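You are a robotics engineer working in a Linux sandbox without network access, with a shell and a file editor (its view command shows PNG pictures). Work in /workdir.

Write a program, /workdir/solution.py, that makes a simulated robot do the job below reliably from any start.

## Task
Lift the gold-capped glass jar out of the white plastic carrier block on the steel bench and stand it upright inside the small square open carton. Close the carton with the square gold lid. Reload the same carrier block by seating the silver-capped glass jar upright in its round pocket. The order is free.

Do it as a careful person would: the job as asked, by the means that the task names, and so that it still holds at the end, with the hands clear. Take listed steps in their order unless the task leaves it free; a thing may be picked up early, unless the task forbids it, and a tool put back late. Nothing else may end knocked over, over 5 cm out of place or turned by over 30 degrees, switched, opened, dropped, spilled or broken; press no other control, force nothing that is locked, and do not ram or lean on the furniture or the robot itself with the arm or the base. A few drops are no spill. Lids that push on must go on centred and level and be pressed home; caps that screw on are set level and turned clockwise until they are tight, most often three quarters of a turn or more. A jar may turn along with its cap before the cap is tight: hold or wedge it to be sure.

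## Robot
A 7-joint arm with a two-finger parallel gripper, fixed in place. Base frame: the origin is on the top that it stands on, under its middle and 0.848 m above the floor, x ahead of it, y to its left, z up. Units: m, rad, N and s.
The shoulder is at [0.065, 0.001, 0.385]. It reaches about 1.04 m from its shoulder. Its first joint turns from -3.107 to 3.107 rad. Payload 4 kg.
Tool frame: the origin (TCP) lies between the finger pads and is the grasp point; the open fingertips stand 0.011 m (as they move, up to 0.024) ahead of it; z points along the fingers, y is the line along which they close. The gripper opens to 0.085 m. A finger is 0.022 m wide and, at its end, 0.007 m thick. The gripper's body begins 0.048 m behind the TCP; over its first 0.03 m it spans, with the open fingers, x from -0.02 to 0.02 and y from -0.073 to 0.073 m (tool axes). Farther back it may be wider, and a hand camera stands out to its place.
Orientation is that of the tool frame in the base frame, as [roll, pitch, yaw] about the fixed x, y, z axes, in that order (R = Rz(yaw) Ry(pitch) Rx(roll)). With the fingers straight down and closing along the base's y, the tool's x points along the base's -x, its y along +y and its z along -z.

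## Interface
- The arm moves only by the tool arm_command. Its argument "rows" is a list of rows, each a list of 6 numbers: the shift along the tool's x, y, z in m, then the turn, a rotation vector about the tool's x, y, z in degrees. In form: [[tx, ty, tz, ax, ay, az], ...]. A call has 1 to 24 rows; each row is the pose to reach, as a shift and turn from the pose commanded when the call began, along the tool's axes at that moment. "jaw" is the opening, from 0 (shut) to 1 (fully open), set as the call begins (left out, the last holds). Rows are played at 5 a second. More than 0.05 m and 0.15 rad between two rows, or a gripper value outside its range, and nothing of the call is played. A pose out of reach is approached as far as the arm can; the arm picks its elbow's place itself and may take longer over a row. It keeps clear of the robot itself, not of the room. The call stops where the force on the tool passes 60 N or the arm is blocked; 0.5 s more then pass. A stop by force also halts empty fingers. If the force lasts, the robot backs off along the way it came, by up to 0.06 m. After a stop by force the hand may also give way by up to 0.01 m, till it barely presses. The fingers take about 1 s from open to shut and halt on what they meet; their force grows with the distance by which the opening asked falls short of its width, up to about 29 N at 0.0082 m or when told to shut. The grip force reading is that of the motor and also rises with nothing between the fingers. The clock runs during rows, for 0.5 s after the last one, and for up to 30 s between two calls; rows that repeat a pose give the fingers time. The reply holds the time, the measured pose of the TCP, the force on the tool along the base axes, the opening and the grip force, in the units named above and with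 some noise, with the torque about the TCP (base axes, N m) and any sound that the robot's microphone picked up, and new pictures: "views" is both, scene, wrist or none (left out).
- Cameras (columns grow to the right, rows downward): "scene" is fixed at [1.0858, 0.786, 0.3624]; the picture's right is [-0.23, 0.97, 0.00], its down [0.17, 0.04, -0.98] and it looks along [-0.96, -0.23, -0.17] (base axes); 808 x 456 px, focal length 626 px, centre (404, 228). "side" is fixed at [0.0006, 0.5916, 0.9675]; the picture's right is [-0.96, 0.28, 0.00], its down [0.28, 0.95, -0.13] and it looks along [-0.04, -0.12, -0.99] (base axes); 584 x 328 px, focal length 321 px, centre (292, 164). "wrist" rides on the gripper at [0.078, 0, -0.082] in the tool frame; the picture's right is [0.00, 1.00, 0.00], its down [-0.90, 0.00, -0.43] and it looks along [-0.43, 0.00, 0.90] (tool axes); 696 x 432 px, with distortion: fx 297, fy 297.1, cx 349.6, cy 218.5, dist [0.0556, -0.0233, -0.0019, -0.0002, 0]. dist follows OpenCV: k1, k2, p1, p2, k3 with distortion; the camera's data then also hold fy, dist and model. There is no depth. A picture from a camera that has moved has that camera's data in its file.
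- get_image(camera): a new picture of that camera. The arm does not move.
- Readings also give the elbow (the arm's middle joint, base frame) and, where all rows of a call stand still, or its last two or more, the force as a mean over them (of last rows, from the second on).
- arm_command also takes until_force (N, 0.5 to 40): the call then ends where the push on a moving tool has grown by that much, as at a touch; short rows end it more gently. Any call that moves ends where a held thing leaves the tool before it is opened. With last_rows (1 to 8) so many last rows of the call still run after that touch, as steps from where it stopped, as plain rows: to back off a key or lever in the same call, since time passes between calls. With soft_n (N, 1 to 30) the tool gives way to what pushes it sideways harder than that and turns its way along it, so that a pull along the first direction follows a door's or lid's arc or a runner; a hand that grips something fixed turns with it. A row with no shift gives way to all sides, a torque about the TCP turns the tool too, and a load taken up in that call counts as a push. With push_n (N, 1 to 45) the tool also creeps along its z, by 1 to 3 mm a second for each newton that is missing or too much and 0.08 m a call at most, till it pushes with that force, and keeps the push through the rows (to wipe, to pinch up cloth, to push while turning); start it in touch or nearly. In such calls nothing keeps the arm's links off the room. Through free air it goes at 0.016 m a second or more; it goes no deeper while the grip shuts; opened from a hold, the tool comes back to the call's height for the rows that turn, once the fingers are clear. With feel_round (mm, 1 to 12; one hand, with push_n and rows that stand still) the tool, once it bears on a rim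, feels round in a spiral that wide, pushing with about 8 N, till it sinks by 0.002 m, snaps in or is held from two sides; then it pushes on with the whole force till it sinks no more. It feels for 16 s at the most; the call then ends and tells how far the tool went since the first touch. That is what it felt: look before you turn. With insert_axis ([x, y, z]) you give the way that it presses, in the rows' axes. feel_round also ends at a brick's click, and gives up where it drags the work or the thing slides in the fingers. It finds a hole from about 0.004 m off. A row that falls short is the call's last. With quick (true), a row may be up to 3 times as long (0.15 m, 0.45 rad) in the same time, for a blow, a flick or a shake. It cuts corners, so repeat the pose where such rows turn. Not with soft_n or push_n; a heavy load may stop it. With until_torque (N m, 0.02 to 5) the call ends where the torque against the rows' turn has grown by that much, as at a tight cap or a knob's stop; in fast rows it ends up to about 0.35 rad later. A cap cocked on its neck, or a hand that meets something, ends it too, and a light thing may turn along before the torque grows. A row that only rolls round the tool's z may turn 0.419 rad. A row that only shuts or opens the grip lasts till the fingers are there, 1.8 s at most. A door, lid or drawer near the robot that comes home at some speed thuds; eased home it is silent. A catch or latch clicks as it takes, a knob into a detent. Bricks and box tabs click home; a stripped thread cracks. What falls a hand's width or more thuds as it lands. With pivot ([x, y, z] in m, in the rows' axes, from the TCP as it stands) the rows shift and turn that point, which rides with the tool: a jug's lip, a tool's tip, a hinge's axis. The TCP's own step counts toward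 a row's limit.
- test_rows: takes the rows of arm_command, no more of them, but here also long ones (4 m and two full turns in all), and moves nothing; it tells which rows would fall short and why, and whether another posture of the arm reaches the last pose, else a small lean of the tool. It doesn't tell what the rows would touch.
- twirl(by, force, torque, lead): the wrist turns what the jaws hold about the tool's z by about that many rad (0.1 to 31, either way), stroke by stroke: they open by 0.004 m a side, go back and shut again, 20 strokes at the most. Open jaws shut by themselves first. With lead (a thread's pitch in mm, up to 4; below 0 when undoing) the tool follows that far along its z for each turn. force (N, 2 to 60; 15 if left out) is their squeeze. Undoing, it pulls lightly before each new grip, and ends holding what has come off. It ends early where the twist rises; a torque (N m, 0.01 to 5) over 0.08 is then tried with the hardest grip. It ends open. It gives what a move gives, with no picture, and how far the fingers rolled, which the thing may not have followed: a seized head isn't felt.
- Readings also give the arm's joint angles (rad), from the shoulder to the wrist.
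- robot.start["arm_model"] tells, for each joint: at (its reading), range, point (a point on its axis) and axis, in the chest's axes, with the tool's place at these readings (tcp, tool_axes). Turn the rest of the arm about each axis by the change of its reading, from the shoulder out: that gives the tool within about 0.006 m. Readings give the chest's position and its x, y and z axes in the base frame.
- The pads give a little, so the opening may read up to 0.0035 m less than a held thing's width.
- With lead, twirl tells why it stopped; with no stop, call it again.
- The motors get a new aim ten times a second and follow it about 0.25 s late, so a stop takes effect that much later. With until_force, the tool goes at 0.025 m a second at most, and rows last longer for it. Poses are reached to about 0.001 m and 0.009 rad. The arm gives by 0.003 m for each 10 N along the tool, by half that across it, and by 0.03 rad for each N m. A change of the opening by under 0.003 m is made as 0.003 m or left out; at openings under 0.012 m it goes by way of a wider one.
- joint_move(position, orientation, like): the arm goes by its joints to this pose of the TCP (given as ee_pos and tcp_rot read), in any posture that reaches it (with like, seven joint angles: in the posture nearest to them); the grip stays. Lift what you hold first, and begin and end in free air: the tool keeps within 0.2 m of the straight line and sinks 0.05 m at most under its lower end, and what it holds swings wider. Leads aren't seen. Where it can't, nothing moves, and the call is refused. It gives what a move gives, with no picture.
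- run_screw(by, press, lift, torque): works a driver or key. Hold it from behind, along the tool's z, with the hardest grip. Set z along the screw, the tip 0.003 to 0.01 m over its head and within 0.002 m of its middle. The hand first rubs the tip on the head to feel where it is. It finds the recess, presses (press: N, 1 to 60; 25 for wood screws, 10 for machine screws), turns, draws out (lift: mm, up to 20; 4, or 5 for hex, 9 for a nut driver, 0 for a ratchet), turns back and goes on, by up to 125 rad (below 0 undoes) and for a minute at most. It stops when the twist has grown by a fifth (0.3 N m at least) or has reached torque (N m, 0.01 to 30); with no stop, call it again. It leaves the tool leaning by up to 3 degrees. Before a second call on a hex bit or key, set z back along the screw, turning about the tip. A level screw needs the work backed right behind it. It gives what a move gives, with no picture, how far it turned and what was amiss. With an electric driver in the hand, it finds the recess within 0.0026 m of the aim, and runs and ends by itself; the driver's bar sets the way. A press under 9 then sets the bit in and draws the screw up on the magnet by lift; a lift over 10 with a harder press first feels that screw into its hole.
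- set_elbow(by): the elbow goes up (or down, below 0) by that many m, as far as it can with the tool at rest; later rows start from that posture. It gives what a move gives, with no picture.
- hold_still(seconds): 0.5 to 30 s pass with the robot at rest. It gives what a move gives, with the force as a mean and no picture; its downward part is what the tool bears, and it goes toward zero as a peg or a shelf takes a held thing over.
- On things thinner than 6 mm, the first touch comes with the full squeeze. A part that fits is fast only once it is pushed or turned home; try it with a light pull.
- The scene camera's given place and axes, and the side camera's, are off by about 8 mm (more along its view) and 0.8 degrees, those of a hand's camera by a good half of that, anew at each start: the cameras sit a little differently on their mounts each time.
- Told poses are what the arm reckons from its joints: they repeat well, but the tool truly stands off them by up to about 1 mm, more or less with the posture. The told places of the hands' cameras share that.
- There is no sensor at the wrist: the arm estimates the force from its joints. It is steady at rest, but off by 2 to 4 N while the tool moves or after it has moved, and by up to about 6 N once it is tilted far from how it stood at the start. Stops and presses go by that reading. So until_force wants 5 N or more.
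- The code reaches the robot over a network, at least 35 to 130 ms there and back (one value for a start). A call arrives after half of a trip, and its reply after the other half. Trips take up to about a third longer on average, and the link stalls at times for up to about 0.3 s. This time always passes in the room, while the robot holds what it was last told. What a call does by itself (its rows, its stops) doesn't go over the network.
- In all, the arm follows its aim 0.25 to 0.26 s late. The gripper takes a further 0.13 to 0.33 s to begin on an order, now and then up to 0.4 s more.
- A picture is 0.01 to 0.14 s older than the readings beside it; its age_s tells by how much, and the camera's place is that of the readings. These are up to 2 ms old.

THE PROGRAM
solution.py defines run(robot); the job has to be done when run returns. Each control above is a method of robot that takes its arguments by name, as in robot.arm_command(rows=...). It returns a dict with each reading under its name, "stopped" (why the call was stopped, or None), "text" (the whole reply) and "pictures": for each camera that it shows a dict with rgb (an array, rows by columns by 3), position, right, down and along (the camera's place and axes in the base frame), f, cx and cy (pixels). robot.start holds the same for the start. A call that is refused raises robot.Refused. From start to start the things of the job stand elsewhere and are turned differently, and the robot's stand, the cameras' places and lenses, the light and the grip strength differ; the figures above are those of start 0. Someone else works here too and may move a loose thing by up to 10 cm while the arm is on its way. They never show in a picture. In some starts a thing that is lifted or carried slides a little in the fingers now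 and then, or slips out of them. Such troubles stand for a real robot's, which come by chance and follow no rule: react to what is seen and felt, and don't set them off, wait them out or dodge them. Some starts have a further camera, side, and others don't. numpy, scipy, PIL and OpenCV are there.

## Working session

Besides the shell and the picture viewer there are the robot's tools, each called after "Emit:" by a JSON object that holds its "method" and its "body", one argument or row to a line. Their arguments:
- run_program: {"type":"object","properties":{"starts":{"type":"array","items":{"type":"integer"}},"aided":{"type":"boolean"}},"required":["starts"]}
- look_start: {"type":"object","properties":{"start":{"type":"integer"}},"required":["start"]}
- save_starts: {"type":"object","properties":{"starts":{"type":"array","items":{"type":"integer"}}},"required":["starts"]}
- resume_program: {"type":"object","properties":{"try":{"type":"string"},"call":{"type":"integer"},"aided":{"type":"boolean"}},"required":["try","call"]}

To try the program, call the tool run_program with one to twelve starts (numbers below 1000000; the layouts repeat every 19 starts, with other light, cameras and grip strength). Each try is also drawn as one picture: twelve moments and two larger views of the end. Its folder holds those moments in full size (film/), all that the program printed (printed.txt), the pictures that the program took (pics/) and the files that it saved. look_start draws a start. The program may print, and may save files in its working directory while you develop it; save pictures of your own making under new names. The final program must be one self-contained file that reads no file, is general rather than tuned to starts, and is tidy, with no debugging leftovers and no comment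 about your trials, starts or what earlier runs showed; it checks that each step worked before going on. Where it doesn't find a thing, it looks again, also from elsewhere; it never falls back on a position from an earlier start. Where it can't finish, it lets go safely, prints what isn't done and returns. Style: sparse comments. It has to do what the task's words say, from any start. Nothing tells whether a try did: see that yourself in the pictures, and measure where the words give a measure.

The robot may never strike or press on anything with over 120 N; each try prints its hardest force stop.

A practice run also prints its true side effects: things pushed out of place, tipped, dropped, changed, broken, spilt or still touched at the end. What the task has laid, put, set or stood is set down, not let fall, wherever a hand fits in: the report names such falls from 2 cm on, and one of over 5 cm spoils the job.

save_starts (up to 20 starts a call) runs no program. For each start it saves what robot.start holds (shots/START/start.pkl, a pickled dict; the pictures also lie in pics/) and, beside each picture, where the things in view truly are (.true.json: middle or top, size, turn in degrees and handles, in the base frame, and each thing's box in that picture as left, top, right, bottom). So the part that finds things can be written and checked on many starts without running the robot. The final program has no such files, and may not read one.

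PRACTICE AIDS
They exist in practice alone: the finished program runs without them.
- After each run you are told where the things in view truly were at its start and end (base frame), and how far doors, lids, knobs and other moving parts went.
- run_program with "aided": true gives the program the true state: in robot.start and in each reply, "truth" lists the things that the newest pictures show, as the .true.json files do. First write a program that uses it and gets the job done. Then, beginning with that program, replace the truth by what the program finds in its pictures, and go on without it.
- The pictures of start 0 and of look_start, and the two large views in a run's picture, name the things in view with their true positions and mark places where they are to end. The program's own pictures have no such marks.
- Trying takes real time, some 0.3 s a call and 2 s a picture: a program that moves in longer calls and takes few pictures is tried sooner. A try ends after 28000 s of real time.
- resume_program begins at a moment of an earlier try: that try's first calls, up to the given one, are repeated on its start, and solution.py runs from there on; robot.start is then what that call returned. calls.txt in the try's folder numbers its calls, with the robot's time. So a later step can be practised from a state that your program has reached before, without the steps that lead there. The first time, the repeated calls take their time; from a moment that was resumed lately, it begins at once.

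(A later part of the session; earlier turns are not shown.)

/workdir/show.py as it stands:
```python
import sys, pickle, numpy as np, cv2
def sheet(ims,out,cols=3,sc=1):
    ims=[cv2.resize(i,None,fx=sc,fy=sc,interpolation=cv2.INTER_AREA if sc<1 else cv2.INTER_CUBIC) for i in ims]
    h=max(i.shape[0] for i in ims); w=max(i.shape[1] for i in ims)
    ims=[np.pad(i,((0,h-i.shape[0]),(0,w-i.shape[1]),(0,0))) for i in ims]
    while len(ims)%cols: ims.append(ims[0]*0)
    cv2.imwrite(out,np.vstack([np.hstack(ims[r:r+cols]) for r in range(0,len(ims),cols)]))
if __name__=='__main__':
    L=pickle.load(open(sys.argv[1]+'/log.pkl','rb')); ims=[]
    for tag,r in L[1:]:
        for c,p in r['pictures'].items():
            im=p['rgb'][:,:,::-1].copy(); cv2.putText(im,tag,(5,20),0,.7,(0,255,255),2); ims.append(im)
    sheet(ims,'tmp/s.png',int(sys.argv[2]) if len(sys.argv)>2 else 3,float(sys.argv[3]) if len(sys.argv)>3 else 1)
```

View /workdir/runs/038_start403/film.png

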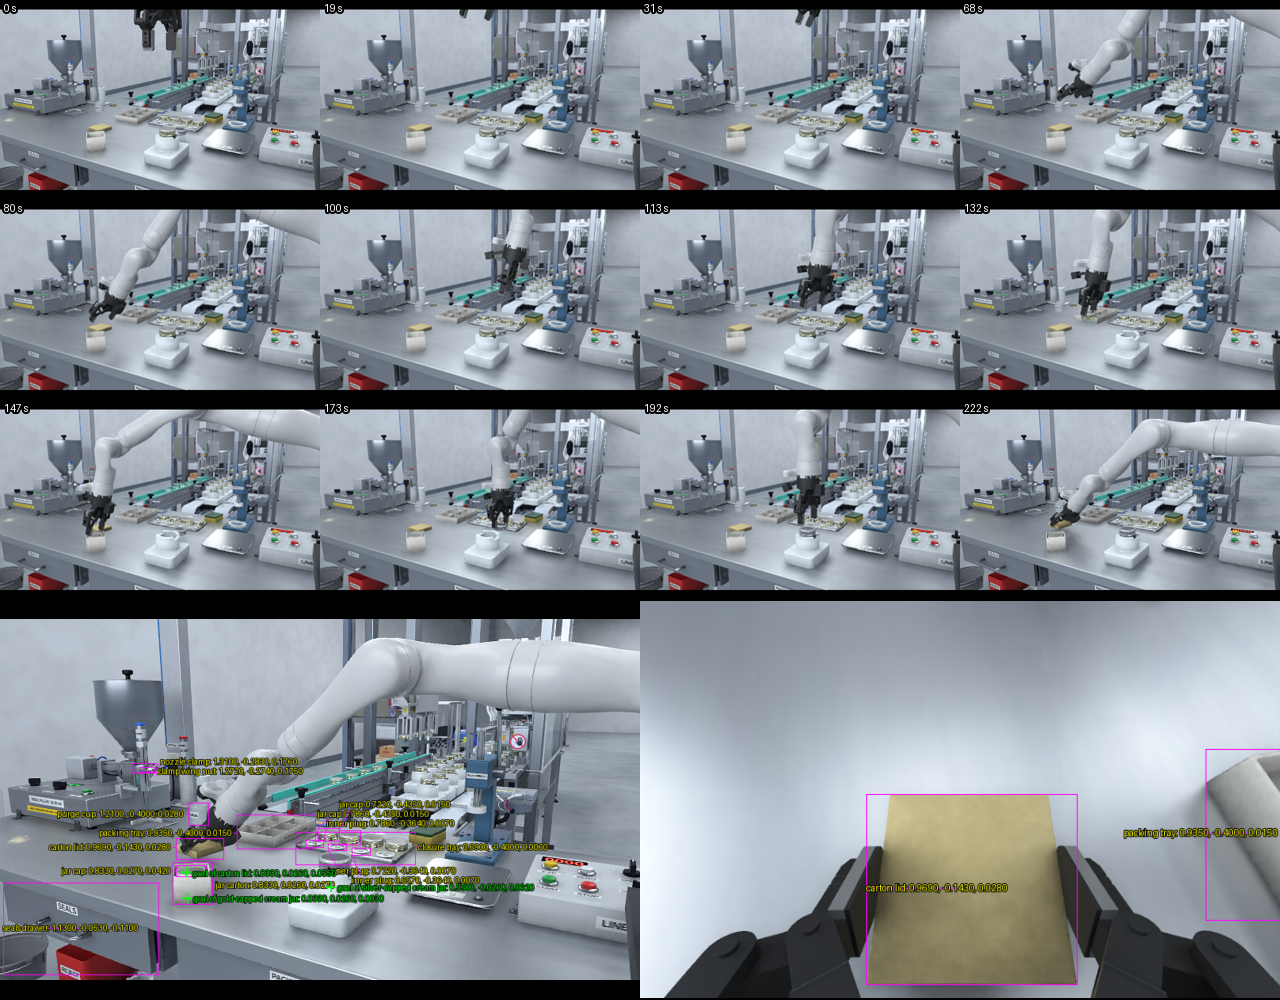

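```bash
cd /workdir && free -m; cat /sys/fs/cgroup/memory.max /sys/fs/cgroup/memory.peak /sys/fs/cgroup/memory.events 2>/dev/null; ulimit -a; dmesg 2>/dev/null | tail -10; df -h /workdir /tmp; du -sh runs; cat dev/rec.py; ls -la --time-style=full-iso runs/038_start40[2-5]/ | head -60; ps aux --sort=-rss | head -8
```

```text
               total        used        free      shared  buff/cache   available
Mem:            3984         299        3741          13         135        3684
Swap:              0           0           0
real-time non-blocking time  (microseconds, -R) unlimited
core file size              (blocks, -c) 0
data seg size               (kbytes, -d) unlimited
scheduling priority                 (-e) 0
file size                   (blocks, -f) unlimited
pending signals                     (-i) 15873
max locked memory           (kbytes, -l) 8192
max memory size             (kbytes, -m) unlimited
open files                          (-n) 20000
pipe size                (512 bytes, -p) 8
POSIX message queues         (bytes, -q) 819200
real-time priority                  (-r) 0
stack size                  (kbytes, -s) 8192
cpu time                   (seconds, -t) unlimited
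max user processes                  (-u) 15873
virtual memory              (kbytes, -v) unlimited
file locks                          (-x) unlimited
Filesystem      Size  Used Avail Use% Mounted on
/dev/vda        252G  7.5G   74G  10% /
/dev/vda        252G  7.5G   74G  10% /
5.7G	runs


import pickle as _pk, traceback as _tb
np.set_printoptions(precision=4, suppress=True, linewidth=250, legacy='1.25')
_LOG = open('log.txt', 'w'); _CALLS = []


def note(*x):
    _LOG.write('%3d ' % len(_CALLS) + ' '.join(map(str, x)) + '\n'); _LOG.flush()


class _Rec:
    def __init__(s, r): s.r, s.start, s.Refused = r, r.start, r.Refused
    def __getattr__(s, n):
        def f(**k):
            out = getattr(s.r, n)(**k); _CALLS.append((n, k, out)); return out
        return f


_run = run


def run(robot):
    try: _run(_Rec(robot))
    except Exception: note(_tb.format_exc()); print(_tb.format_exc()[-300:])
    finally: _pk.dump((robot.start, _CALLS), open('calls.pkl', 'wb'))
runs/038_start402/:
total 32208
drwxr-xr-x   4 agent agent     4096 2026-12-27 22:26:17.275702555 +0000 .
drwxr-xr-x 113 agent agent     4096 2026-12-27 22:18:03.623724724 +0000 ..
-rw-r--r--   1 agent agent 31669973 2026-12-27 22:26:06.803703025 +0000 calls.pkl
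-rw-r--r--   1 agent agent     4046 1970-01-01 00:00:00.000000000 +0000 calls.txt
drwxr-xr-x   2 agent agent     4096 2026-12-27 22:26:17.247702556 +0000 film
-rw-r--r--   1 agent agent  1189667 1970-01-01 00:00:00.000000000 +0000 film.png
-rw-r--r--   1 agent agent    11221 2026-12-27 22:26:06.763703027 +0000 log.txt
drwxr-xr-x   2 agent agent     4096 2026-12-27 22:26:05.527703082 +0000 pics
-rw-r--r--   1 agent agent        0 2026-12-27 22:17:49.599725354 +0000 printed.txt
-rw-r--r--   1 agent agent    78987 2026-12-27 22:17:49.280227720 +0000 solution.py

runs/038_start403/:
total 1488
drwxr-xr-x   4 agent agent    4096 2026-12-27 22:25:31.183704625 +0000 .
drwxr-xr-x 113 agent agent    4096 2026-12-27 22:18:03.623724724 +0000 ..
-rw-r--r--   1 agent agent    3118 1970-01-01 00:00:00.000000000 +0000 calls.txt
drwxr-xr-x   2 agent agent    4096 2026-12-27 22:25:31.139704627 +0000 film
-rw-r--r--   1 agent agent 1408338 1970-01-01 00:00:00.000000000 +0000 film.png
-rw-r--r--   1 agent agent    8680 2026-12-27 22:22:23.815713039 +0000 log.txt
drwxr-xr-x   2 agent agent    4096 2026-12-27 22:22:21.531963123 +0000 pics
-rw-r--r--   1 agent agent       0 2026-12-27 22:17:47.955725428 +0000 printed.txt
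-rw-r--r--   1 agent agent   78987 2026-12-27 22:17:47.639345541 +0000 solution.py

runs/038_start404/:
total 33044
drwxr-xr-x   4 agent agent     4096 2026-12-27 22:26:35.727701726 +0000 .
drwxr-xr-x 113 agent agent     4096 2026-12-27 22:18:03.623724724 +0000 ..
-rw-r--r--   1 agent agent 32569684 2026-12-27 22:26:25.003702208 +0000 calls.pkl
-rw-r--r--   1 agent agent     3977 1970-01-01 00:00:00.000000000 +0000 calls.txt
drwxr-xr-x   2 agent agent     4096 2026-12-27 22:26:35.683701728 +0000 film
-rw-r--r--   1 agent agent  1146274 1970-01-01 00:00:00.000000000 +0000 film.png
-rw-r--r--   1 agent agent    11178 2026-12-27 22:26:24.967702209 +0000 log.txt
drwxr-xr-x   2 agent agent     4096 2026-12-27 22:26:23.427702279 +0000 pics
-rw-r--r--   1 agent agent        0 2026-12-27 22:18:03.999724707 +0000 printed.txt
-rw-r--r--   1 agent agent    78987 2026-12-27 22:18:03.644484970 +0000 solution.py

runs/038_start405/:
total 32524
drwxr-xr-x   4 agent agent     4096 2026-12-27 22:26:03.679703165 +0000 .
drwxr-xr-x 113 agent agent     4096 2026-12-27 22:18:03.623724724 +0000 ..
-rw-r--r--   1 agent agent 31672867 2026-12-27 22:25:48.595703843 +0000 calls.pkl
-rw-r--r--   1 agent agent     4090 1970-01-01 00:00:00.000000000 +0000 calls.txt
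drwxr-xr-x   2 agent agent     4096 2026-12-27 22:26:03.647703167 +0000 film
-rw-r--r--   1 agent agent  1508212 1970-01-01 00:00:00.000000000 +0000 film.png
-rw-r--r--   1 agent agent    11146 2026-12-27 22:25:48.531703846 +0000 log.txt
drwxr-xr-x   2 agent agent     4096 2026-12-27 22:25:47.167703907 +0000 pics
-rw-r--r--   1 agent agent        0 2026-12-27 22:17:34.166199629 +0000 printed.txt
-rw-r--r--   1 agent agent    78987 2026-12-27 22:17:33.839932138 +0000 solution.py
USER       PID %CPU %MEM    VSZ   RSS TTY      STAT START   TIME COMMAND
root         1  0.4  0.3  67032 14388 ?        S<Ll 14:24   2:25 /process_api --firecracker-init --addr 0.0.0.0:2024 --max-ws-buffer-size 32768 --block-local-connections --log-vsock-port 5002 --control-vsock-port 5001 --listen-vsock-port 2024 --tcp-readiness-only --auth-required
agent    21624  0.0  0.1   7112  4232 ?        R    22:56   0:00 ps aux --sort=-rss
agent      446  0.0  0.0   6064  3524 ?        Ss   14:24   0:00 bash /dev/fd/3
agent    21625  0.0  0.0   7696  3348 ?        S    22:56   0:00 head -8
agent    21612  0.0  0.0   6064  3328 ?        S    22:56   0:00 bash /dev/fd/3
agent    21613  0.0  0.0   5804  3096 ?        S    22:56   0:00 bash /dev/fd/3
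```

```bash
cd /workdir && for r in 407 409; do echo == $r; grep -E "DROP|SETBACK|STOP|examine|right|rest|there|drag|confirm|declined|plan|novel| in " runs/038_start$r/log.txt | cut -c1-170; done; grep -n "\.rgb\|\.view\b\|\.tint\|\.picture" src/*.py | cut -c1-150
```

```text
== 407
 56 plan gold-capped jar 0.22 0.18 [ 0.0012  0.5736 -0.8192]
 83 in 0 [ 0.0003 -0.0001  0.013 ] 0.1
 90 confirm gold-capped jar True 0.0012
 91 plan silver-capped jar 0.0 0.0 [ 0.  0. -1.]
114   STOP stopped in row 7: the force on the tool changed by as much as was asked; the commanded pose now lies on the ro [0.0266 0.5506 0.1258] [-1.7, -1.6, 0.4] 
116   STOP stopped in row 3: the force on the tool changed by as much as was asked; the commanded pose now lies on the ro [0.0266 0.5504 0.1256] [-1.3, -2.3, -0.1] 
117   STOP stopped in row 3: it sank and bears again, or is held from two sides; the commanded pose is now the measured o [0.0254 0.544  0.119 ] [-0.8, -1.6, 0.8] 
117   wiggle  [2.094, -3.84]; the tool went since the first touch: [-0.0012, -0.0063, -0.0066]; chest position: [-0.0001, -0.0001, 0.3848]; chest axes: [[1.0, 0.0, 0.0], 
118 in 0.0116 [-0.0015 -0.0059  0.0061] 16.8
129   STOP stopped in row 8: the force on the tool changed by as much as was asked; the commanded pose now lies on the ro [0.0267 0.554  0.1246] [0.0, -1.0, 1.3] 
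131   STOP stopped in row 3: the force on the tool changed by as much as was asked; the commanded pose now lies on the ro [0.0273 0.5541 0.1252] [-1.1, -0.1, 1.1] 
132   STOP stopped in row 3: it sank and bears again, or is held from two sides; the commanded pose is now the measured o [0.0284 0.5501 0.1143] [0.2, -0.7, 1.2] 
132   wiggle : [3.142, -3.665]; the tool went since the first touch: [0.0016, -0.004, -0.0105]; chest position: [-0.0001, -0.0001, 0.3848]; chest axes: [[1.0, 0.0, 0.0], 
133 in 0.0112 [ 0.0013 -0.006  -0.0013] 1.3
141   STOP stopped in row 8: the force on the tool changed by as much as was asked; the commanded pose now lies on the ro [0.029  0.5512 0.1239] [0.6, -0.4, 1.4] 
143   STOP stopped in row 3: the force on the tool changed by as much as was asked; the commanded pose now lies on the ro [0.0287 0.5519 0.123 ] [0.1, -0.8, 0.1] 
145   STOP stopped in row 3: the force on the tool changed by as much as was asked; the commanded pose now lies on the ro [0.029  0.5518 0.1229] [0.4, -0.7, 0.0] 
147 in 0.0082 [-0.0043  0.0032 -0.0009] 0.8
156   STOP stopped in row 8: the force on the tool changed by as much as was asked; the commanded pose now lies on the ro [0.0258 0.5546 0.1245] [1.0, -0.8, 1.7] 
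158   STOP stopped in row 3: the force on the tool changed by as much as was asked; the commanded pose now lies on the ro [0.0265 0.5553 0.1239] [1.5, -0.5, -0.4] 
160 in 0.0098 [-0.0017  0.0035 -0.0006] 0.5
162 SETBACK the silver-capped jar did not go home
163 rest 1.19 [0.1848 0.6349 0.049 ] 0.0
190 novel [[0.185, 0.635, 0.049], [0.173, 0.647, 0.03], [0.001, 0.539, 0.03], [0.045, 0.863, 0.03]]
216 examine silver-capped jar [0.1848 0.6349 0.049 ] 0.75 False [0.1836 0.6364 0.0484] 2.0
217 plan silver-capped jar 0.0 0.0 [ 0.  0. -1.]
241 in 0.0009 [ 0.0001 -0.0003 -0.0001] 0.1
250 confirm silver-capped jar True -0.0006
251 plan lid 0.76 0.43 [-0.3336  0.7992 -0.5   ]
286 in 0.0011 [ 0.      0.0004 -0.0004] 0.2
308 confirm lid True 0.0008
== 409
  1   declined [-0.2175  0.4172  0.4718] [ 1.64  0.56 -1.07  1.16  0.58  1.6   0.17]
  2   declined [-0.1575  0.4534  0.4722] [ 1.48  0.48 -1.03  1.27  0.58  1.47 -0.1 ]
  3   declined [-0.0904  0.4794  0.4721] [ 1.33  0.4  -0.99  1.38  0.57  1.34 -0.37]
  4   declined [-0.0185  0.4936  0.4713] [ 1.17  0.32 -0.95  1.49  0.57  1.2  -0.64]
 53 plan gold-capped jar 0.02 0.0 [ 0.  0. -1.]
 74 in 0.0002 [-0.0007 -0.0003  0.0157] 0.1
 82 confirm gold-capped jar True 0.0028
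 83 plan silver-capped jar 0.0 0.0 [ 0.  0. -1.]
 97   STOP stopped in row 3: the held thing left the tool; the commanded pose is now the measured one [0.2097 0.5395 0.1326] [1.6, -0.4, 0.8] 
 97 SETBACK it slipped out of the fingers
115 novel [[0.209, 0.539, 0.128], [0.273, 0.511, 0.03], [0.005, 0.615, 0.03], [-0.003, 0.475, 0.03]]
143 examine silver-capped jar [0.2093 0.5393 0.1282] 0.68 False [0.2873 0.5064 0.029 ] 87.0
144 right silver-capped jar 4.73 [0.2649 0.5174 0.0355] [ 0.0242 -0.0752 -0.9969] [-0.424  -0.9038  0.0579] [-0.0079  0.     -0.0245] 0.056
151   there 0.5
155 rest 3.37 [0.1773 0.5064 0.028 ] 90.0
186 novel [[0.177, 0.506, 0.028], [0.173, 0.494, 0.03], [-0.007, 0.478, 0.03], [0.005, 0.618, 0.03]]
211 examine silver-capped jar [0.1773 0.5064 0.028 ] 0.61 False [0.1766 0.5058 0.028 ] 88.0
212 right silver-capped jar 3.13 [0.1826 0.486  0.0343] [ 0.0911 -0.4664 -0.8799] [ 0.9601  0.2757 -0.0467] [-0.0068  0.     -0.0205] 0.056
218   there 0.52
222 rest 2.85 [0.2123 0.5414 0.049 ] 0.0
255 novel [[0.212, 0.541, 0.049], [0.004, 0.617, 0.03], [-0.008, 0.473, 0.03]]
283 examine silver-capped jar [0.2123 0.5414 0.049 ] 0.81 False [0.2118 0.5413 0.0483] 2.0
284 plan silver-capped jar 0.0 0.0 [ 0.  0. -1.]
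308 in 0.0009 [ 0.0005 -0.0008 -0.0001] 0.1
316 confirm silver-capped jar True -0.0012
317 plan lid 0.06 0.0 [ 0.  0. -1.]
346 in 0.0006 [-0.      0.0001 -0.0004] 0.2
367 confirm lid True 0.0016
src/b_see.py:70:        self.picture = picture
src/b_see.py:74:        self.rgb = np.asarray(picture['rgb'], np.float32)
src/b_see.py:75:        r, g, b = np.moveaxis(cv2.GaussianBlur(self.rgb, (0, 0), 0.7) + 12, 2, 0)
src/b_see.py:93:        p = self.picture
src/b_see.py:106:        p = self.picture
src/b_see.py:264:        self.view, self.shape, self.z = view, shape, z
src/b_see.py:271:        ray = self.view.axes @ self.local
src/b_see.py:272:        return self.view.eye + ray * (self.z - self.view.eye[2]) / ray[2]
src/b_see.py:277:        return (self.view.eye + self.view.axes @ self.local)[2]
src/b_see.py:281:        x, y, _ = self.view.axes @ self.heading
src/b_see.py:287:        uv = self.view.project(self.top + points)
src/b_see.py:288:        values = sample(self.view.yellow, uv)[sample(self.view.free, uv) > 0.99]
src/b_see.py:300:                local = ((at(x[6 + 2 * k:], s.z) - s.view.told_eye) @ s.view.told_axes - x[3:6]) @ axes
src/d_bench.py:40:    twins = [s for s in sighting.view.find(BOX, sighting.z, sighting.top, 0.075, 5) if s.score > 0.5 and s.share > 0.6]
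src/d_bench.py:49:            and (shape is not LID or sighting.tint(0.005, 0.03) > sighting.tint(0.07, 0.09) + 15))
src/d_bench.py:54:    rays = [s.view.axes @ s.local / np.linalg.norm(s.local) for s in sightings]
src/d_bench.py:56:    point = np.linalg.lstsq(np.vstack(across), np.concatenate([a @ s.view.eye for a, s in zip(across, sightings)]),
src/d_bench.py:58:    return point, max(np.linalg.norm(a @ (point - s.view.eye)) for a, s in zip(across, sightings))
src/d_bench.py:67:    found = [v.find(shape, z, v.cast((v.picture['cx'], 0.8 * v.picture['cy']), z), 0.42, 16 if shape is CAP else 8)
src/d_bench.py:77:        merit = np.mean([s.score - 0.6 * s.view.busy(at(s.top, 0.6 * z) + around) for s in group])
src/d_bench.py:125:        self.groups, self.first, self.wide, self.view, self.held = [], [], [], None, None
src/d_bench.py:220:        self.view = self.arm.look()
src/d_bench.py:222:            self.held.check(self.view)
src/d_bench.py:223:        return self.view
src/d_bench.py:231:        as_now = self.view.hand.points((points - hands.p[:, None]) @ near.axes)
src/d_bench.py:232:        hidden = 1 - sample(self.view.free, self.view.project(as_now)).mean(1)
src/d_bench.py:253:        found = self.view.find(thing.shape, thing.z, thing.top, radius, 2 if radius < 0.02 else 8)
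src/e_job.py:145:            grip.check(self.view)
```

```bash
cd /workdir && for r in 400 401 402 404 405 406 408; do echo == $r; grep -E "DROP|SETBACK|STOP|examine|right|rest|there|drag|declined|novel" runs/038_start$r/log.txt | cut -c1-150; done; head -20 runs/038_start409/log.txt | cut -c1-170; head -12 runs/038_start409/calls.txt; cat dev/sub.py; cat build.py
```

```text
== 400
  1   declined [-0.1873  0.4267  0.469 ] [ 1.58  0.55 -1.03  1.16  0.54  1.61  0.32]
  2   declined [-0.149   0.4484  0.4685] [ 1.45  0.52 -1.09  1.24  0.59  1.53  0.04]
  4   declined [-0.0728  0.4784  0.4693] [ 1.18  0.46 -1.21  1.42  0.7   1.37 -0.53]
== 401
== 402
171   STOP stopped in row 6: the force on the tool changed by as much as was asked; the commanded pose now lies on the ro [-0.0296  0.6247  0.0819] [1
== 404
== 405
 11   declined [0.0296 0.4939 0.47  ] [ 0.94  0.29 -1.11  1.59  0.67  1.12 -0.99]
120   declined [0.0503 0.4269 0.2105] [ 1.44  0.43 -0.11  2.11 -0.14  0.36  0.49]
== 406
 55   declined [0.1102 0.4241 0.2234] [ 1.46  0.41  0.02  2.04 -0.03  0.5   0.04]
108   declined [0.0247 0.4097 0.2364] [ 1.58  0.46 -0.11  1.88  0.07  0.81 -0.15]
== 408
  1   play [-0.2695  0.3732  0.47  ] [ 0.4 -0.8  0.5] [0.7, -0.2, 0.4] 0.0853 0.0 
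  1   declined [-0.2175  0.4172  0.4718] [ 1.64  0.56 -1.07  1.16  0.58  1.6   0.17]
  2   play [-0.2175  0.4172  0.4718] [ 0.3397 -0.1504 -0.1329] [-0.5, -2.8, 1.0] 0.0853 0.1 
  2   declined [-0.1575  0.4534  0.4722] [ 1.48  0.48 -1.03  1.27  0.58  1.47 -0.1 ]
  3   play [-0.1575  0.4534  0.4722] [ 0.464  -0.7543 -0.1436] [0.7, -0.5, -1.7] 0.0853 0.0 
  3   declined [-0.0904  0.4794  0.4721] [ 1.33  0.4  -0.99  1.38  0.57  1.34 -0.37]
  4   play [-0.0904  0.4794  0.4721] [ 0.0094  0.2078 -0.4582] [-0.8, 0.5, 0.1] 0.0853 0.0 
  4   declined [-0.0185  0.4936  0.4713] [ 1.17  0.32 -0.95  1.49  0.57  1.2  -0.64]
  5   play [-0.0185  0.4936  0.4713] [-0.3266 -0.3819  0.4039] [0.5, -1.3, 0.8] 0.0853 0.0 
  6   follow 5 [0.056  0.4949 0.4702] [ 1.03  0.23 -0.88  1.6   0.56  1.07 -0.91] 0.02 13.3
 12   follow 5 [0.2571 0.5179 0.47  ] [ 0.97  0.29 -0.1   1.43 -0.29  1.04  0.72] 0.04 23.2
 17   follow 4 [0.1342 0.651  0.4704] [ 1.55  0.49  0.07  1.11  0.09  1.06 -0.28] 0.03 30.5
 18 rank 0.016 [(0.9, 3, [0.206, 0.643]), (0.35, 3, [-0.017, 0.622])]
 18 rank 0.054 [(0.85, 2, [-0.009, 0.624]), (0.44, 1, [0.508, 0.5]), (0.41, 1, [0.456, 0.897])]
 18 rank 0.089 [(0.77, 3, [0.021, 0.502]), (0.28, 2, [0.354, 0.867]), (0.27, 1, [0.373, 0.698])]
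 18 rank 0.049 [(0.8, 3, [0.204, 0.54]), (0.53, 1, [0.02, 0.497]), (0.4, 1, [0.341, 0.733])]
 18 travel False [0.   0.04] 0.0
 27   follow 9 [0.1938 0.4852 0.1143] [ 1.    1.28 -0.09  2.44  0.36 -1.63  0.3 ] 0.11 73.3
 28   play [0.1939 0.485  0.0734] [ 0.2687 -0.4273 -0.7686] [-1.7, 0.3, 0.6] 0.0853 0.0 
 29 spot lid 0.012 [([0.2108, 0.6436], 0.88, 1.0, 0.4)]
1 3.1 s arm_command
2 5.4 s arm_command
3 7.6 s arm_command
4 9.7 s arm_command
5 11.8 s arm_command
6 13.3 s joint_move
7 14.3 s arm_command
8 16.2 s joint_move
9 18.0 s joint_move
10 19.7 s joint_move
11 21.5 s joint_move
12 23.2 s joint_move
A,B,C,D,E=['/workdir/src/'+f for f in ('a_base.py','b_see.py','c_arm.py','d_bench.py','e_job.py')]
def sub(f,a,b,n=1):
    s=open(f).read(); assert s.count(a)==n,(a,s.count(a)); open(f,'w').write(s.replace(a,b))
import sys,glob,re
mode=sys.argv[1]; parts=[]
for f in sorted(glob.glob('/workdir/src/[a-z]_*.py')):
    L=[l for l in open(f).read().split('\n') if not l.endswith('# build: drop') and not (mode=='final' and l.endswith('# dev'))]
    parts.append('\n'.join(L).strip('\n'))
s='\n\n\n'.join(parts)+'\n'
if mode!='final':
    for extra in sys.argv[2:]: s+=open(extra).read()
    s+=open('/workdir/dev/rec.py').read()
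open('/workdir/solution.py','w').write(s); print(len(s.split('\n')),'lines')
```

```bash
cd /workdir && awk '$1>=91 && $1<=165' runs/038_start407/log.txt | cut -c1-190; ls runs/038_start407/pics | grep wrist | tr '\n' ' '; cat dev/pic.py
```

```text
 91   jaw 0.085 0.0852 0.0
 91 plan silver-capped jar 0.0 0.0 [ 0.  0. -1.]
 91 travel False [0. 0.] 0.0
 93   follow 2 [0.2113 0.5885 0.1121] [ 1.32  1.01 -0.    1.2   0.    0.94  0.08] 0.01 170.8
 94   play [0.2112 0.5886 0.1129] [-0.0693  0.1996  0.7   ] [-0.4, -1.3, 0.5] 0.0852 0.1 
 95 spot silver-capped jar 0.012 [([0.2122, 0.5905], 0.88, 1.0, -1.4)]
 95 travel True [0. 0.] 0.0
 96   play [0.2115 0.5903 0.0799] [-0.6331 -0.1299  0.6   ] [0.0, -2.2, 0.7] 0.0852 0.1 
 97 spot silver-capped jar 0.012 [([0.2116, 0.5903], 0.87, 1.0, -0.6)]
 98   play [0.2114 0.5902 0.0719] [ 1.1934  0.3238 -0.    ] [0.2, -1.6, -0.5] 0.0852 0.0 
100   play [0.2114 0.5902 0.0529] [-0.0066 -0.3762 -0.4   ] [0.1, -2.6, 0.9] 0.0852 0.1 
101 spot silver-capped jar 0.012 [([0.2112, 0.5905], 0.89, 1.0, -0.2)]
102   jaw 0.05 0.0556 17.0
103 spot silver-capped jar 0.012 [([0.2132, 0.5894], 0.89, 0.7, -0.1)]
103 held silver-capped jar 0.89 [-0.4291 -0.0773 -0.3694] -0.0
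104   play [0.2114 0.5902 0.0729] [-0.4066  0.0238 -0.1   ] [0.4, -1.3, -2.6] 0.0556 16.4 
104 travel False [0.06 0.01] 0.0
105   play [0.2114 0.5902 0.1329] [-0.4066 -0.0762  0.2   ] [-1.0, -2.3, 0.3] 0.0556 16.8 
107   follow 2 [0.0247 0.4919 0.1863] [ 1.6   0.68 -0.06  1.65  0.05  0.82 -0.12] 0.02 190.0
108   play [0.0245 0.4928 0.176 ] [-0.3667  0.7598 -0.9   ] [-1.2, -0.4, -0.2] 0.0556 16.8 
109 held silver-capped jar 0.9 [-0.4942 -0.0535 -0.5829] -0.5
109 spot carrier block 0.012 [([0.0283, 0.55], 0.94, 1.0, 0.4), ([0.0238, 0.5527], 0.25, 0.85, -0.3)]
109 travel True [0. 0.] 0.0
110   play [0.0266 0.5501 0.154 ] [ 0.0145 -0.224   0.    ] [0.8, -0.8, -0.5] 0.0556 17.2 
111 held silver-capped jar 0.89 [-0.545  -0.1437 -0.708 ] 0.0
111 above 0.84 0.59
112   play [0.0266 0.5501 0.146 ] [-0.7855  0.276   0.2   ] [-0.4, -0.5, -1.4] 0.0556 17.3 
114   STOP stopped in row 7: the force on the tool changed by as much as was asked; the commanded pose now lies on the ro [0.0266 0.5506 0.1258] [-1.7, -1.6, 0.4] 
114   play [0.0266 0.5501 0.114 ] [ 0.0145  0.476  11.8   ] [-1.7, -1.6, 0.4] 0.0556 17.2 
116   STOP stopped in row 3: the force on the tool changed by as much as was asked; the commanded pose now lies on the ro [0.0266 0.5504 0.1256] [-1.3, -2.3, -0.1] 
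116   play [0.0266 0.5501 0.114 ] [ 0.0145  0.276  11.6   ] [-1.3, -2.3, -0.1] 0.0556 17.3 
117   STOP stopped in row 3: it sank and bears again, or is held from two sides; the commanded pose is now the measured o [0.0254 0.544  0.119 ] [-0.8, -1.6, 0.8] 
117   wiggle  [2.094, -3.84]; the tool went since the first touch: [-0.0012, -0.0063, -0.0066]; chest position: [-0.0001, -0.0001, 0.3848]; chest axes: [[1.0, 0.0, 0.0], [0.0, 1.0, 0.0], [0.
118 held silver-capped jar 0.82 [ 0.0761 -0.3703  2.0644] 15.4
118 above 0.74 0.49
118 in 0.0116 [-0.0015 -0.0059  0.0061] 16.8
119   play [0.0254 0.544  0.156 ] [-0.4 -0.2  0.6] [1.3, -1.9, -0.5] 0.0556 16.8 
119 travel False [0.02 0.  ] 0.0
120   play [0.0254 0.544  0.176 ] [ 0.  -0.6 -0.4] [-0.3, -1.1, -1.4] 0.0556 16.7 
122   follow 2 [0.0271 0.5309 0.194 ] [ 1.58  0.93 -0.08  1.13  0.04  1.36 -0.09] 0.03 214.6
123   play [0.0269 0.5305 0.1939] [-0.5536 -0.5093 -0.5789] [-0.2, -0.4, -1.6] 0.0556 16.5 
124 held silver-capped jar 0.75 [-1.4428 -0.3778 -1.0859] -1.2
124 spot carrier block 0.012 [([0.0287, 0.5505], 0.85, 1.0, -0.5), ([0.0245, 0.5608], 0.23, 0.88, 0.2)]
124 travel True [0. 0.] 0.0
125   play [0.0278 0.5524 0.153 ] [ 0.3488 -0.1063 -0.0035] [1.1, -1.3, 0.7] 0.0556 16.4 
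126 held silver-capped jar 0.77 [-1.1527  0.1258 -0.9701] -0.5
126 above 0.81 0.67
127   play [0.0276 0.5535 0.146 ] [ 0.2641 -0.529   0.1052] [0.4, -2.1, -1.1] 0.0556 17.3 
129   STOP stopped in row 8: the force on the tool changed by as much as was asked; the commanded pose now lies on the ro [0.0267 0.554  0.1246] [0.0, -1.0, 1.3] 
129   play [0.0276 0.5535 0.114 ] [-0.9359  0.471  10.6052] [0.0, -1.0, 1.3] 0.0556 16.6 
131   STOP stopped in row 3: the force on the tool changed by as much as was asked; the commanded pose now lies on the ro [0.0273 0.5541 0.1252] [-1.1, -0.1, 1.1] 
131   play [0.0276 0.5535 0.114 ] [-0.3359  0.571  11.2052] [-1.1, -0.1, 1.1] 0.0556 16.2 
132   STOP stopped in row 3: it sank and bears again, or is held from two sides; the commanded pose is now the measured o [0.0284 0.5501 0.1143] [0.2, -0.7, 1.2] 
132   wiggle : [3.142, -3.665]; the tool went since the first touch: [0.0016, -0.004, -0.0105]; chest position: [-0.0001, -0.0001, 0.3848]; chest axes: [[1.0, 0.0, 0.0], [0.0, 1.0, 0.0], [0.
133 held silver-capped jar 0.84 [-2.6546  0.5603 -0.5906] -1.0
133 above 0.21 0.55
133 in 0.0112 [ 0.0013 -0.006  -0.0013] 1.3
134   play [0.0284 0.5501 0.156 ] [0.3    0.     0.2052] [0.8, 0.7, -1.4] 0.0556 16.4 
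134 travel True [0. 0.] 0.0
135   play [0.027  0.5361 0.1967] [ 0.4172 -0.0011 -0.3936] [-0.5, 0.1, -0.6] 0.0556 16.3 
136 held silver-capped jar 0.83 [ 0.0548  0.1027 -0.0442] 0.1
136 spot carrier block 0.012 [([0.031, 0.5463], 0.86, 0.98, -0.2)]
136 travel True [0. 0.] 0.0
137   play [0.0294 0.5519 0.1547] [-0.4437  0.1986  0.1064] [1.5, -0.6, 1.0] 0.0556 16.0 
138 held silver-capped jar 0.82 [-0.2892  0.0925 -0.155 ] -0.1
138 above 0.76 0.65
139   play [0.0294 0.5519 0.1467] [ 0.3563 -0.4014  0.0064] [-0.1, 0.0, -0.1] 0.0556 16.7 
141   STOP stopped in row 8: the force on the tool changed by as much as was asked; the commanded pose now lies on the ro [0.029  0.5512 0.1239] [0.6, -0.4, 1.4] 
141   play [0.0294 0.5519 0.1147] [-0.4437 -0.7014  9.2064] [0.6, -0.4, 1.4] 0.0556 16.9 
143   STOP stopped in row 3: the force on the tool changed by as much as was asked; the commanded pose now lies on the ro [0.0287 0.5519 0.123 ] [0.1, -0.8, 0.1] 
143   play [0.0294 0.5519 0.1147] [-0.7437 -0.0014  8.3064] [0.1, -0.8, 0.1] 0.0556 16.2 
145   STOP stopped in row 3: the force on the tool changed by as much as was asked; the commanded pose now lies on the ro [0.029  0.5518 0.1229] [0.4, -0.7, 0.0] 
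145   play [0.0294 0.5519 0.1147] [-0.4437 -0.1014  8.2064] [0.4, -0.7, 0.0] 0.0556 16.0 
146   wiggle 0.11, 1.122, 0.08, 1.19, -0.112]; elbow: [0.0659, 0.366, 0.5929]; joints allow a turn about the tool's z of: [3.142, -3.665]; the tool went since the first touch: [-0.0034, 0.00
147 held silver-capped jar 0.89 [ 0.9372 -0.2245  0.6467] -0.7
147 above 0.21 0.49
147 in 0.0082 [-0.0043  0.0032 -0.0009] 0.8
148   play [0.0253 0.5542 0.1567] [-1.1     0.8    -4.4936] [-0.8, -0.4, -1.5] 0.0552 16.4 
149   play [0.0253 0.5542 0.1567] [ 0.     -0.9     0.3064] [-1.2, -0.3, -2.1] 0.0552 16.1 
149 travel True [0. 0.] 0.0
150   play [0.0294 0.5309 0.2161] [ 0.0064 -0.2151 -0.2003] [0.2, 0.3, -1.1] 0.0552 16.2 
151 held silver-capped jar 0.88 [0.5547 0.1936 0.2822] -0.0
151 spot carrier block 0.012 [([0.0277, 0.5507], 0.92, 1.0, -0.6), ([0.035, 0.5529], 0.21, 1.0, 1.1)]
151 travel True [0. 0.] 0.0
152   play [0.0265 0.5553 0.1541] [ 0.9378  0.1166 -0.8003] [-0.8, 0.2, 1.0] 0.0552 16.3 
153 held silver-capped jar 0.91 [0.1987 0.04   0.2571] -0.0
153 above 0.81 0.65
154   play [0.0265 0.5553 0.1461] [-0.0622  0.2166  0.5997] [0.4, 0.5, 0.4] 0.0552 16.5 
156   STOP stopped in row 8: the force on the tool changed by as much as was asked; the commanded pose now lies on the ro [0.0258 0.5546 0.1245] [1.0, -0.8, 1.7] 
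156   play [0.0265 0.5553 0.1141] [-0.6622 -0.6834 10.3997] [1.0, -0.8, 1.7] 0.0552 16.2 
158   STOP stopped in row 3: the force on the tool changed by as much as was asked; the commanded pose now lies on the ro [0.0265 0.5553 0.1239] [1.5, -0.5, -0.4] 
158   play [0.0265 0.5553 0.1141] [0.0378 0.0166 9.7997] [1.5, -0.5, -0.4] 0.0552 16.1 
159   wiggle 24, 1.124, 0.084, 1.178, -0.173]; elbow: [0.0692, 0.3649, 0.593]; joints allow a turn about the tool's z of: [3.142, -3.665]; the tool went since the first touch: [-0.0019, 0.00
160 held silver-capped jar 0.92 [ 0.9937 -0.0409  0.538 ] -0.4
160 above 0.4 0.48
160 in 0.0098 [-0.0017  0.0035 -0.0006] 0.5
161   play [0.0248 0.5578 0.1561] [-1.1     0.8    -4.6003] [-1.1, -0.9, -2.6] 0.0552 16.5 
162   play [0.0248 0.5578 0.1561] [0.     0.3    0.1997] [-0.9, -1.8, -0.2] 0.0552 16.1 
162 SETBACK the silver-capped jar did not go home
163   play [0.0248 0.5578 0.1861] [-0.1    -0.4    -0.4003] [1.6, -1.3, -1.5] 0.0552 16.3 
163 rest 1.19 [0.1848 0.6349 0.049 ] 0.0
163 travel False [0.01 0.04] 0.0
164   play [0.0248 0.5578 0.1961] [-0.1     0.8    -0.2003] [1.4, -1.4, -1.6] 0.0552 16.9 
000_wrist.json 000_wrist.png 014_wrist.json 014_wrist.png 023_wrist.json 023_wrist.png 029_wrist.json 029_wrist.png 041_wrist.json 041_wrist.png 053_wrist.json 053_wrist.png 062_wrist.json 062_wrist.png 071_wrist.json 071_wrist.png 079_wrist.json 079_wrist.png 082_wrist.json 082_wrist.png 086_wrist.json 086_wrist.png 089_wrist.json 089_wrist.png 097_wrist.json 097_wrist.png 099_wrist.json 099_wrist.png 104_wrist.json 104_wrist.png 112_wrist.json 112_wrist.png 118_wrist.json 118_wrist.png 120_wrist.json 120_wrist.png 125_wrist.json 125_wrist.png 127_wrist.json 127_wrist.png 134_wrist.json 134_wrist.png 136_wrist.json 136_wrist.png 144_wrist.json 144_wrist.png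 151_wrist.json 151_wrist.png 154_wrist.json 154_wrist.png 162_wrist.json 162_wrist.png 165_wrist.json 165_wrist.png 167_wrist.json 167_wrist.png 178_wrist.json 178_wrist.png 182_wrist.json 182_wrist.png 184_wrist.json 184_wrist.png 193_wrist.json 193_wrist.png 212_wrist.json 212_wrist.png 220_wrist.json 220_wrist.png 226_wrist.json 226_wrist.png 235_wrist.json 235_wrist.png 247_wrist.json 247_wrist.png 254_wrist.json 254_wrist.png 260_wrist.json 260_wrist.png 262_wrist.json 262_wrist.png 266_wrist.json 266_wrist.png 268_wrist.json 268_wrist.png 275_wrist.json 275_wrist.png 277_wrist.json 277_wrist.png 281_wrist.json 281_wrist.png 291_wrist.json 291_wrist.png 298_wrist.json 298_wrist.png 300_wrist.json 300_wrist.png 304_wrist.json 304_wrist.png 310_wrist.json 310_wrist.png 322_wrist.json 322_wrist.png 325_wrist.json 325_wrist.png 329_wrist.json 329_wrist.png 341_wrist.json 341_wrist.png 352_wrist.json 352_wrist.png # pic.py RUN cols scale idx...   (idx as in log.txt; 'all' = every picture)
import sys,pickle,cv2; sys.path.insert(0,'/workdir')
from show import sheet
st,C=pickle.load(open(f'/workdir/runs/{sys.argv[1]}/calls.pkl','rb')); ims=[]
idx=range(1,len(C)+1) if sys.argv[4]=='all' else [j for a in sys.argv[4:] for j in (range(int(a.split('-')[0]),min(len(C),int(a.split('-')[-1]))+1))]
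for i in idx:
    for c,p in (C[i-1][2].get('pictures') or {}).items():
        im=p['rgb'][:,:,::-1].copy(); cv2.putText(im,str(i),(5,28),0,1,(0,255,255),2); ims.append(im)
sheet(ims,'/workdir/tmp/s.png',int(sys.argv[2]),float(sys.argv[3]))
```

```bash
cd /workdir && python3 dev/pic.py 038_start407 2 1.0 109 111 118 133; grep -h "carrier block" runs/038_start407/log.txt | cut -c1-130; grep mount runs/038_start407/log.txt | cut -c1-400
```

```text
 48 spot carrier block 0.012 [([0.0273, 0.5531], 0.96, 1.0, -1.8)]
 55 mount [-4.5336  2.4886  0.4193  9.61   -2.4868 -0.8053] [('lid', array([0.1916, 0.8832, 0.016 ]), 23.0), ('carton', array([0.0
109 spot carrier block 0.012 [([0.0283, 0.55], 0.94, 1.0, 0.4), ([0.0238, 0.5527], 0.25, 0.85, -0.3)]
124 spot carrier block 0.012 [([0.0287, 0.5505], 0.85, 1.0, -0.5), ([0.0245, 0.5608], 0.23, 0.88, 0.2)]
136 spot carrier block 0.012 [([0.031, 0.5463], 0.86, 0.98, -0.2)]
151 spot carrier block 0.012 [([0.0277, 0.5507], 0.92, 1.0, -0.6), ([0.035, 0.5529], 0.21, 1.0, 1.1)]
235 spot carrier block 0.012 [([0.0251, 0.5539], 0.92, 0.98, 0.5), ([0.0325, 0.5532], 0.2, 0.99, 0.7)]
250 spot carrier block 0.012 [([0.0242, 0.5529], 0.97, 1.0, 0.6)]
 55 mount [-4.5336  2.4886  0.4193  9.61   -2.4868 -0.8053] [('lid', array([0.1916, 0.8832, 0.016 ]), 23.0), ('carton', array([0.0435, 0.872 , 0.054 ]), 63.0), ('carrier block', array([0.0264, 0.5527, 0.089 ]), -0.0), ('gold-capped jar', array([0.   , 0.   , 0.111]), 0.0), ('silver-capped jar', array([0.2112, 0.5886, 0.049 ]), -0.0)]
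```

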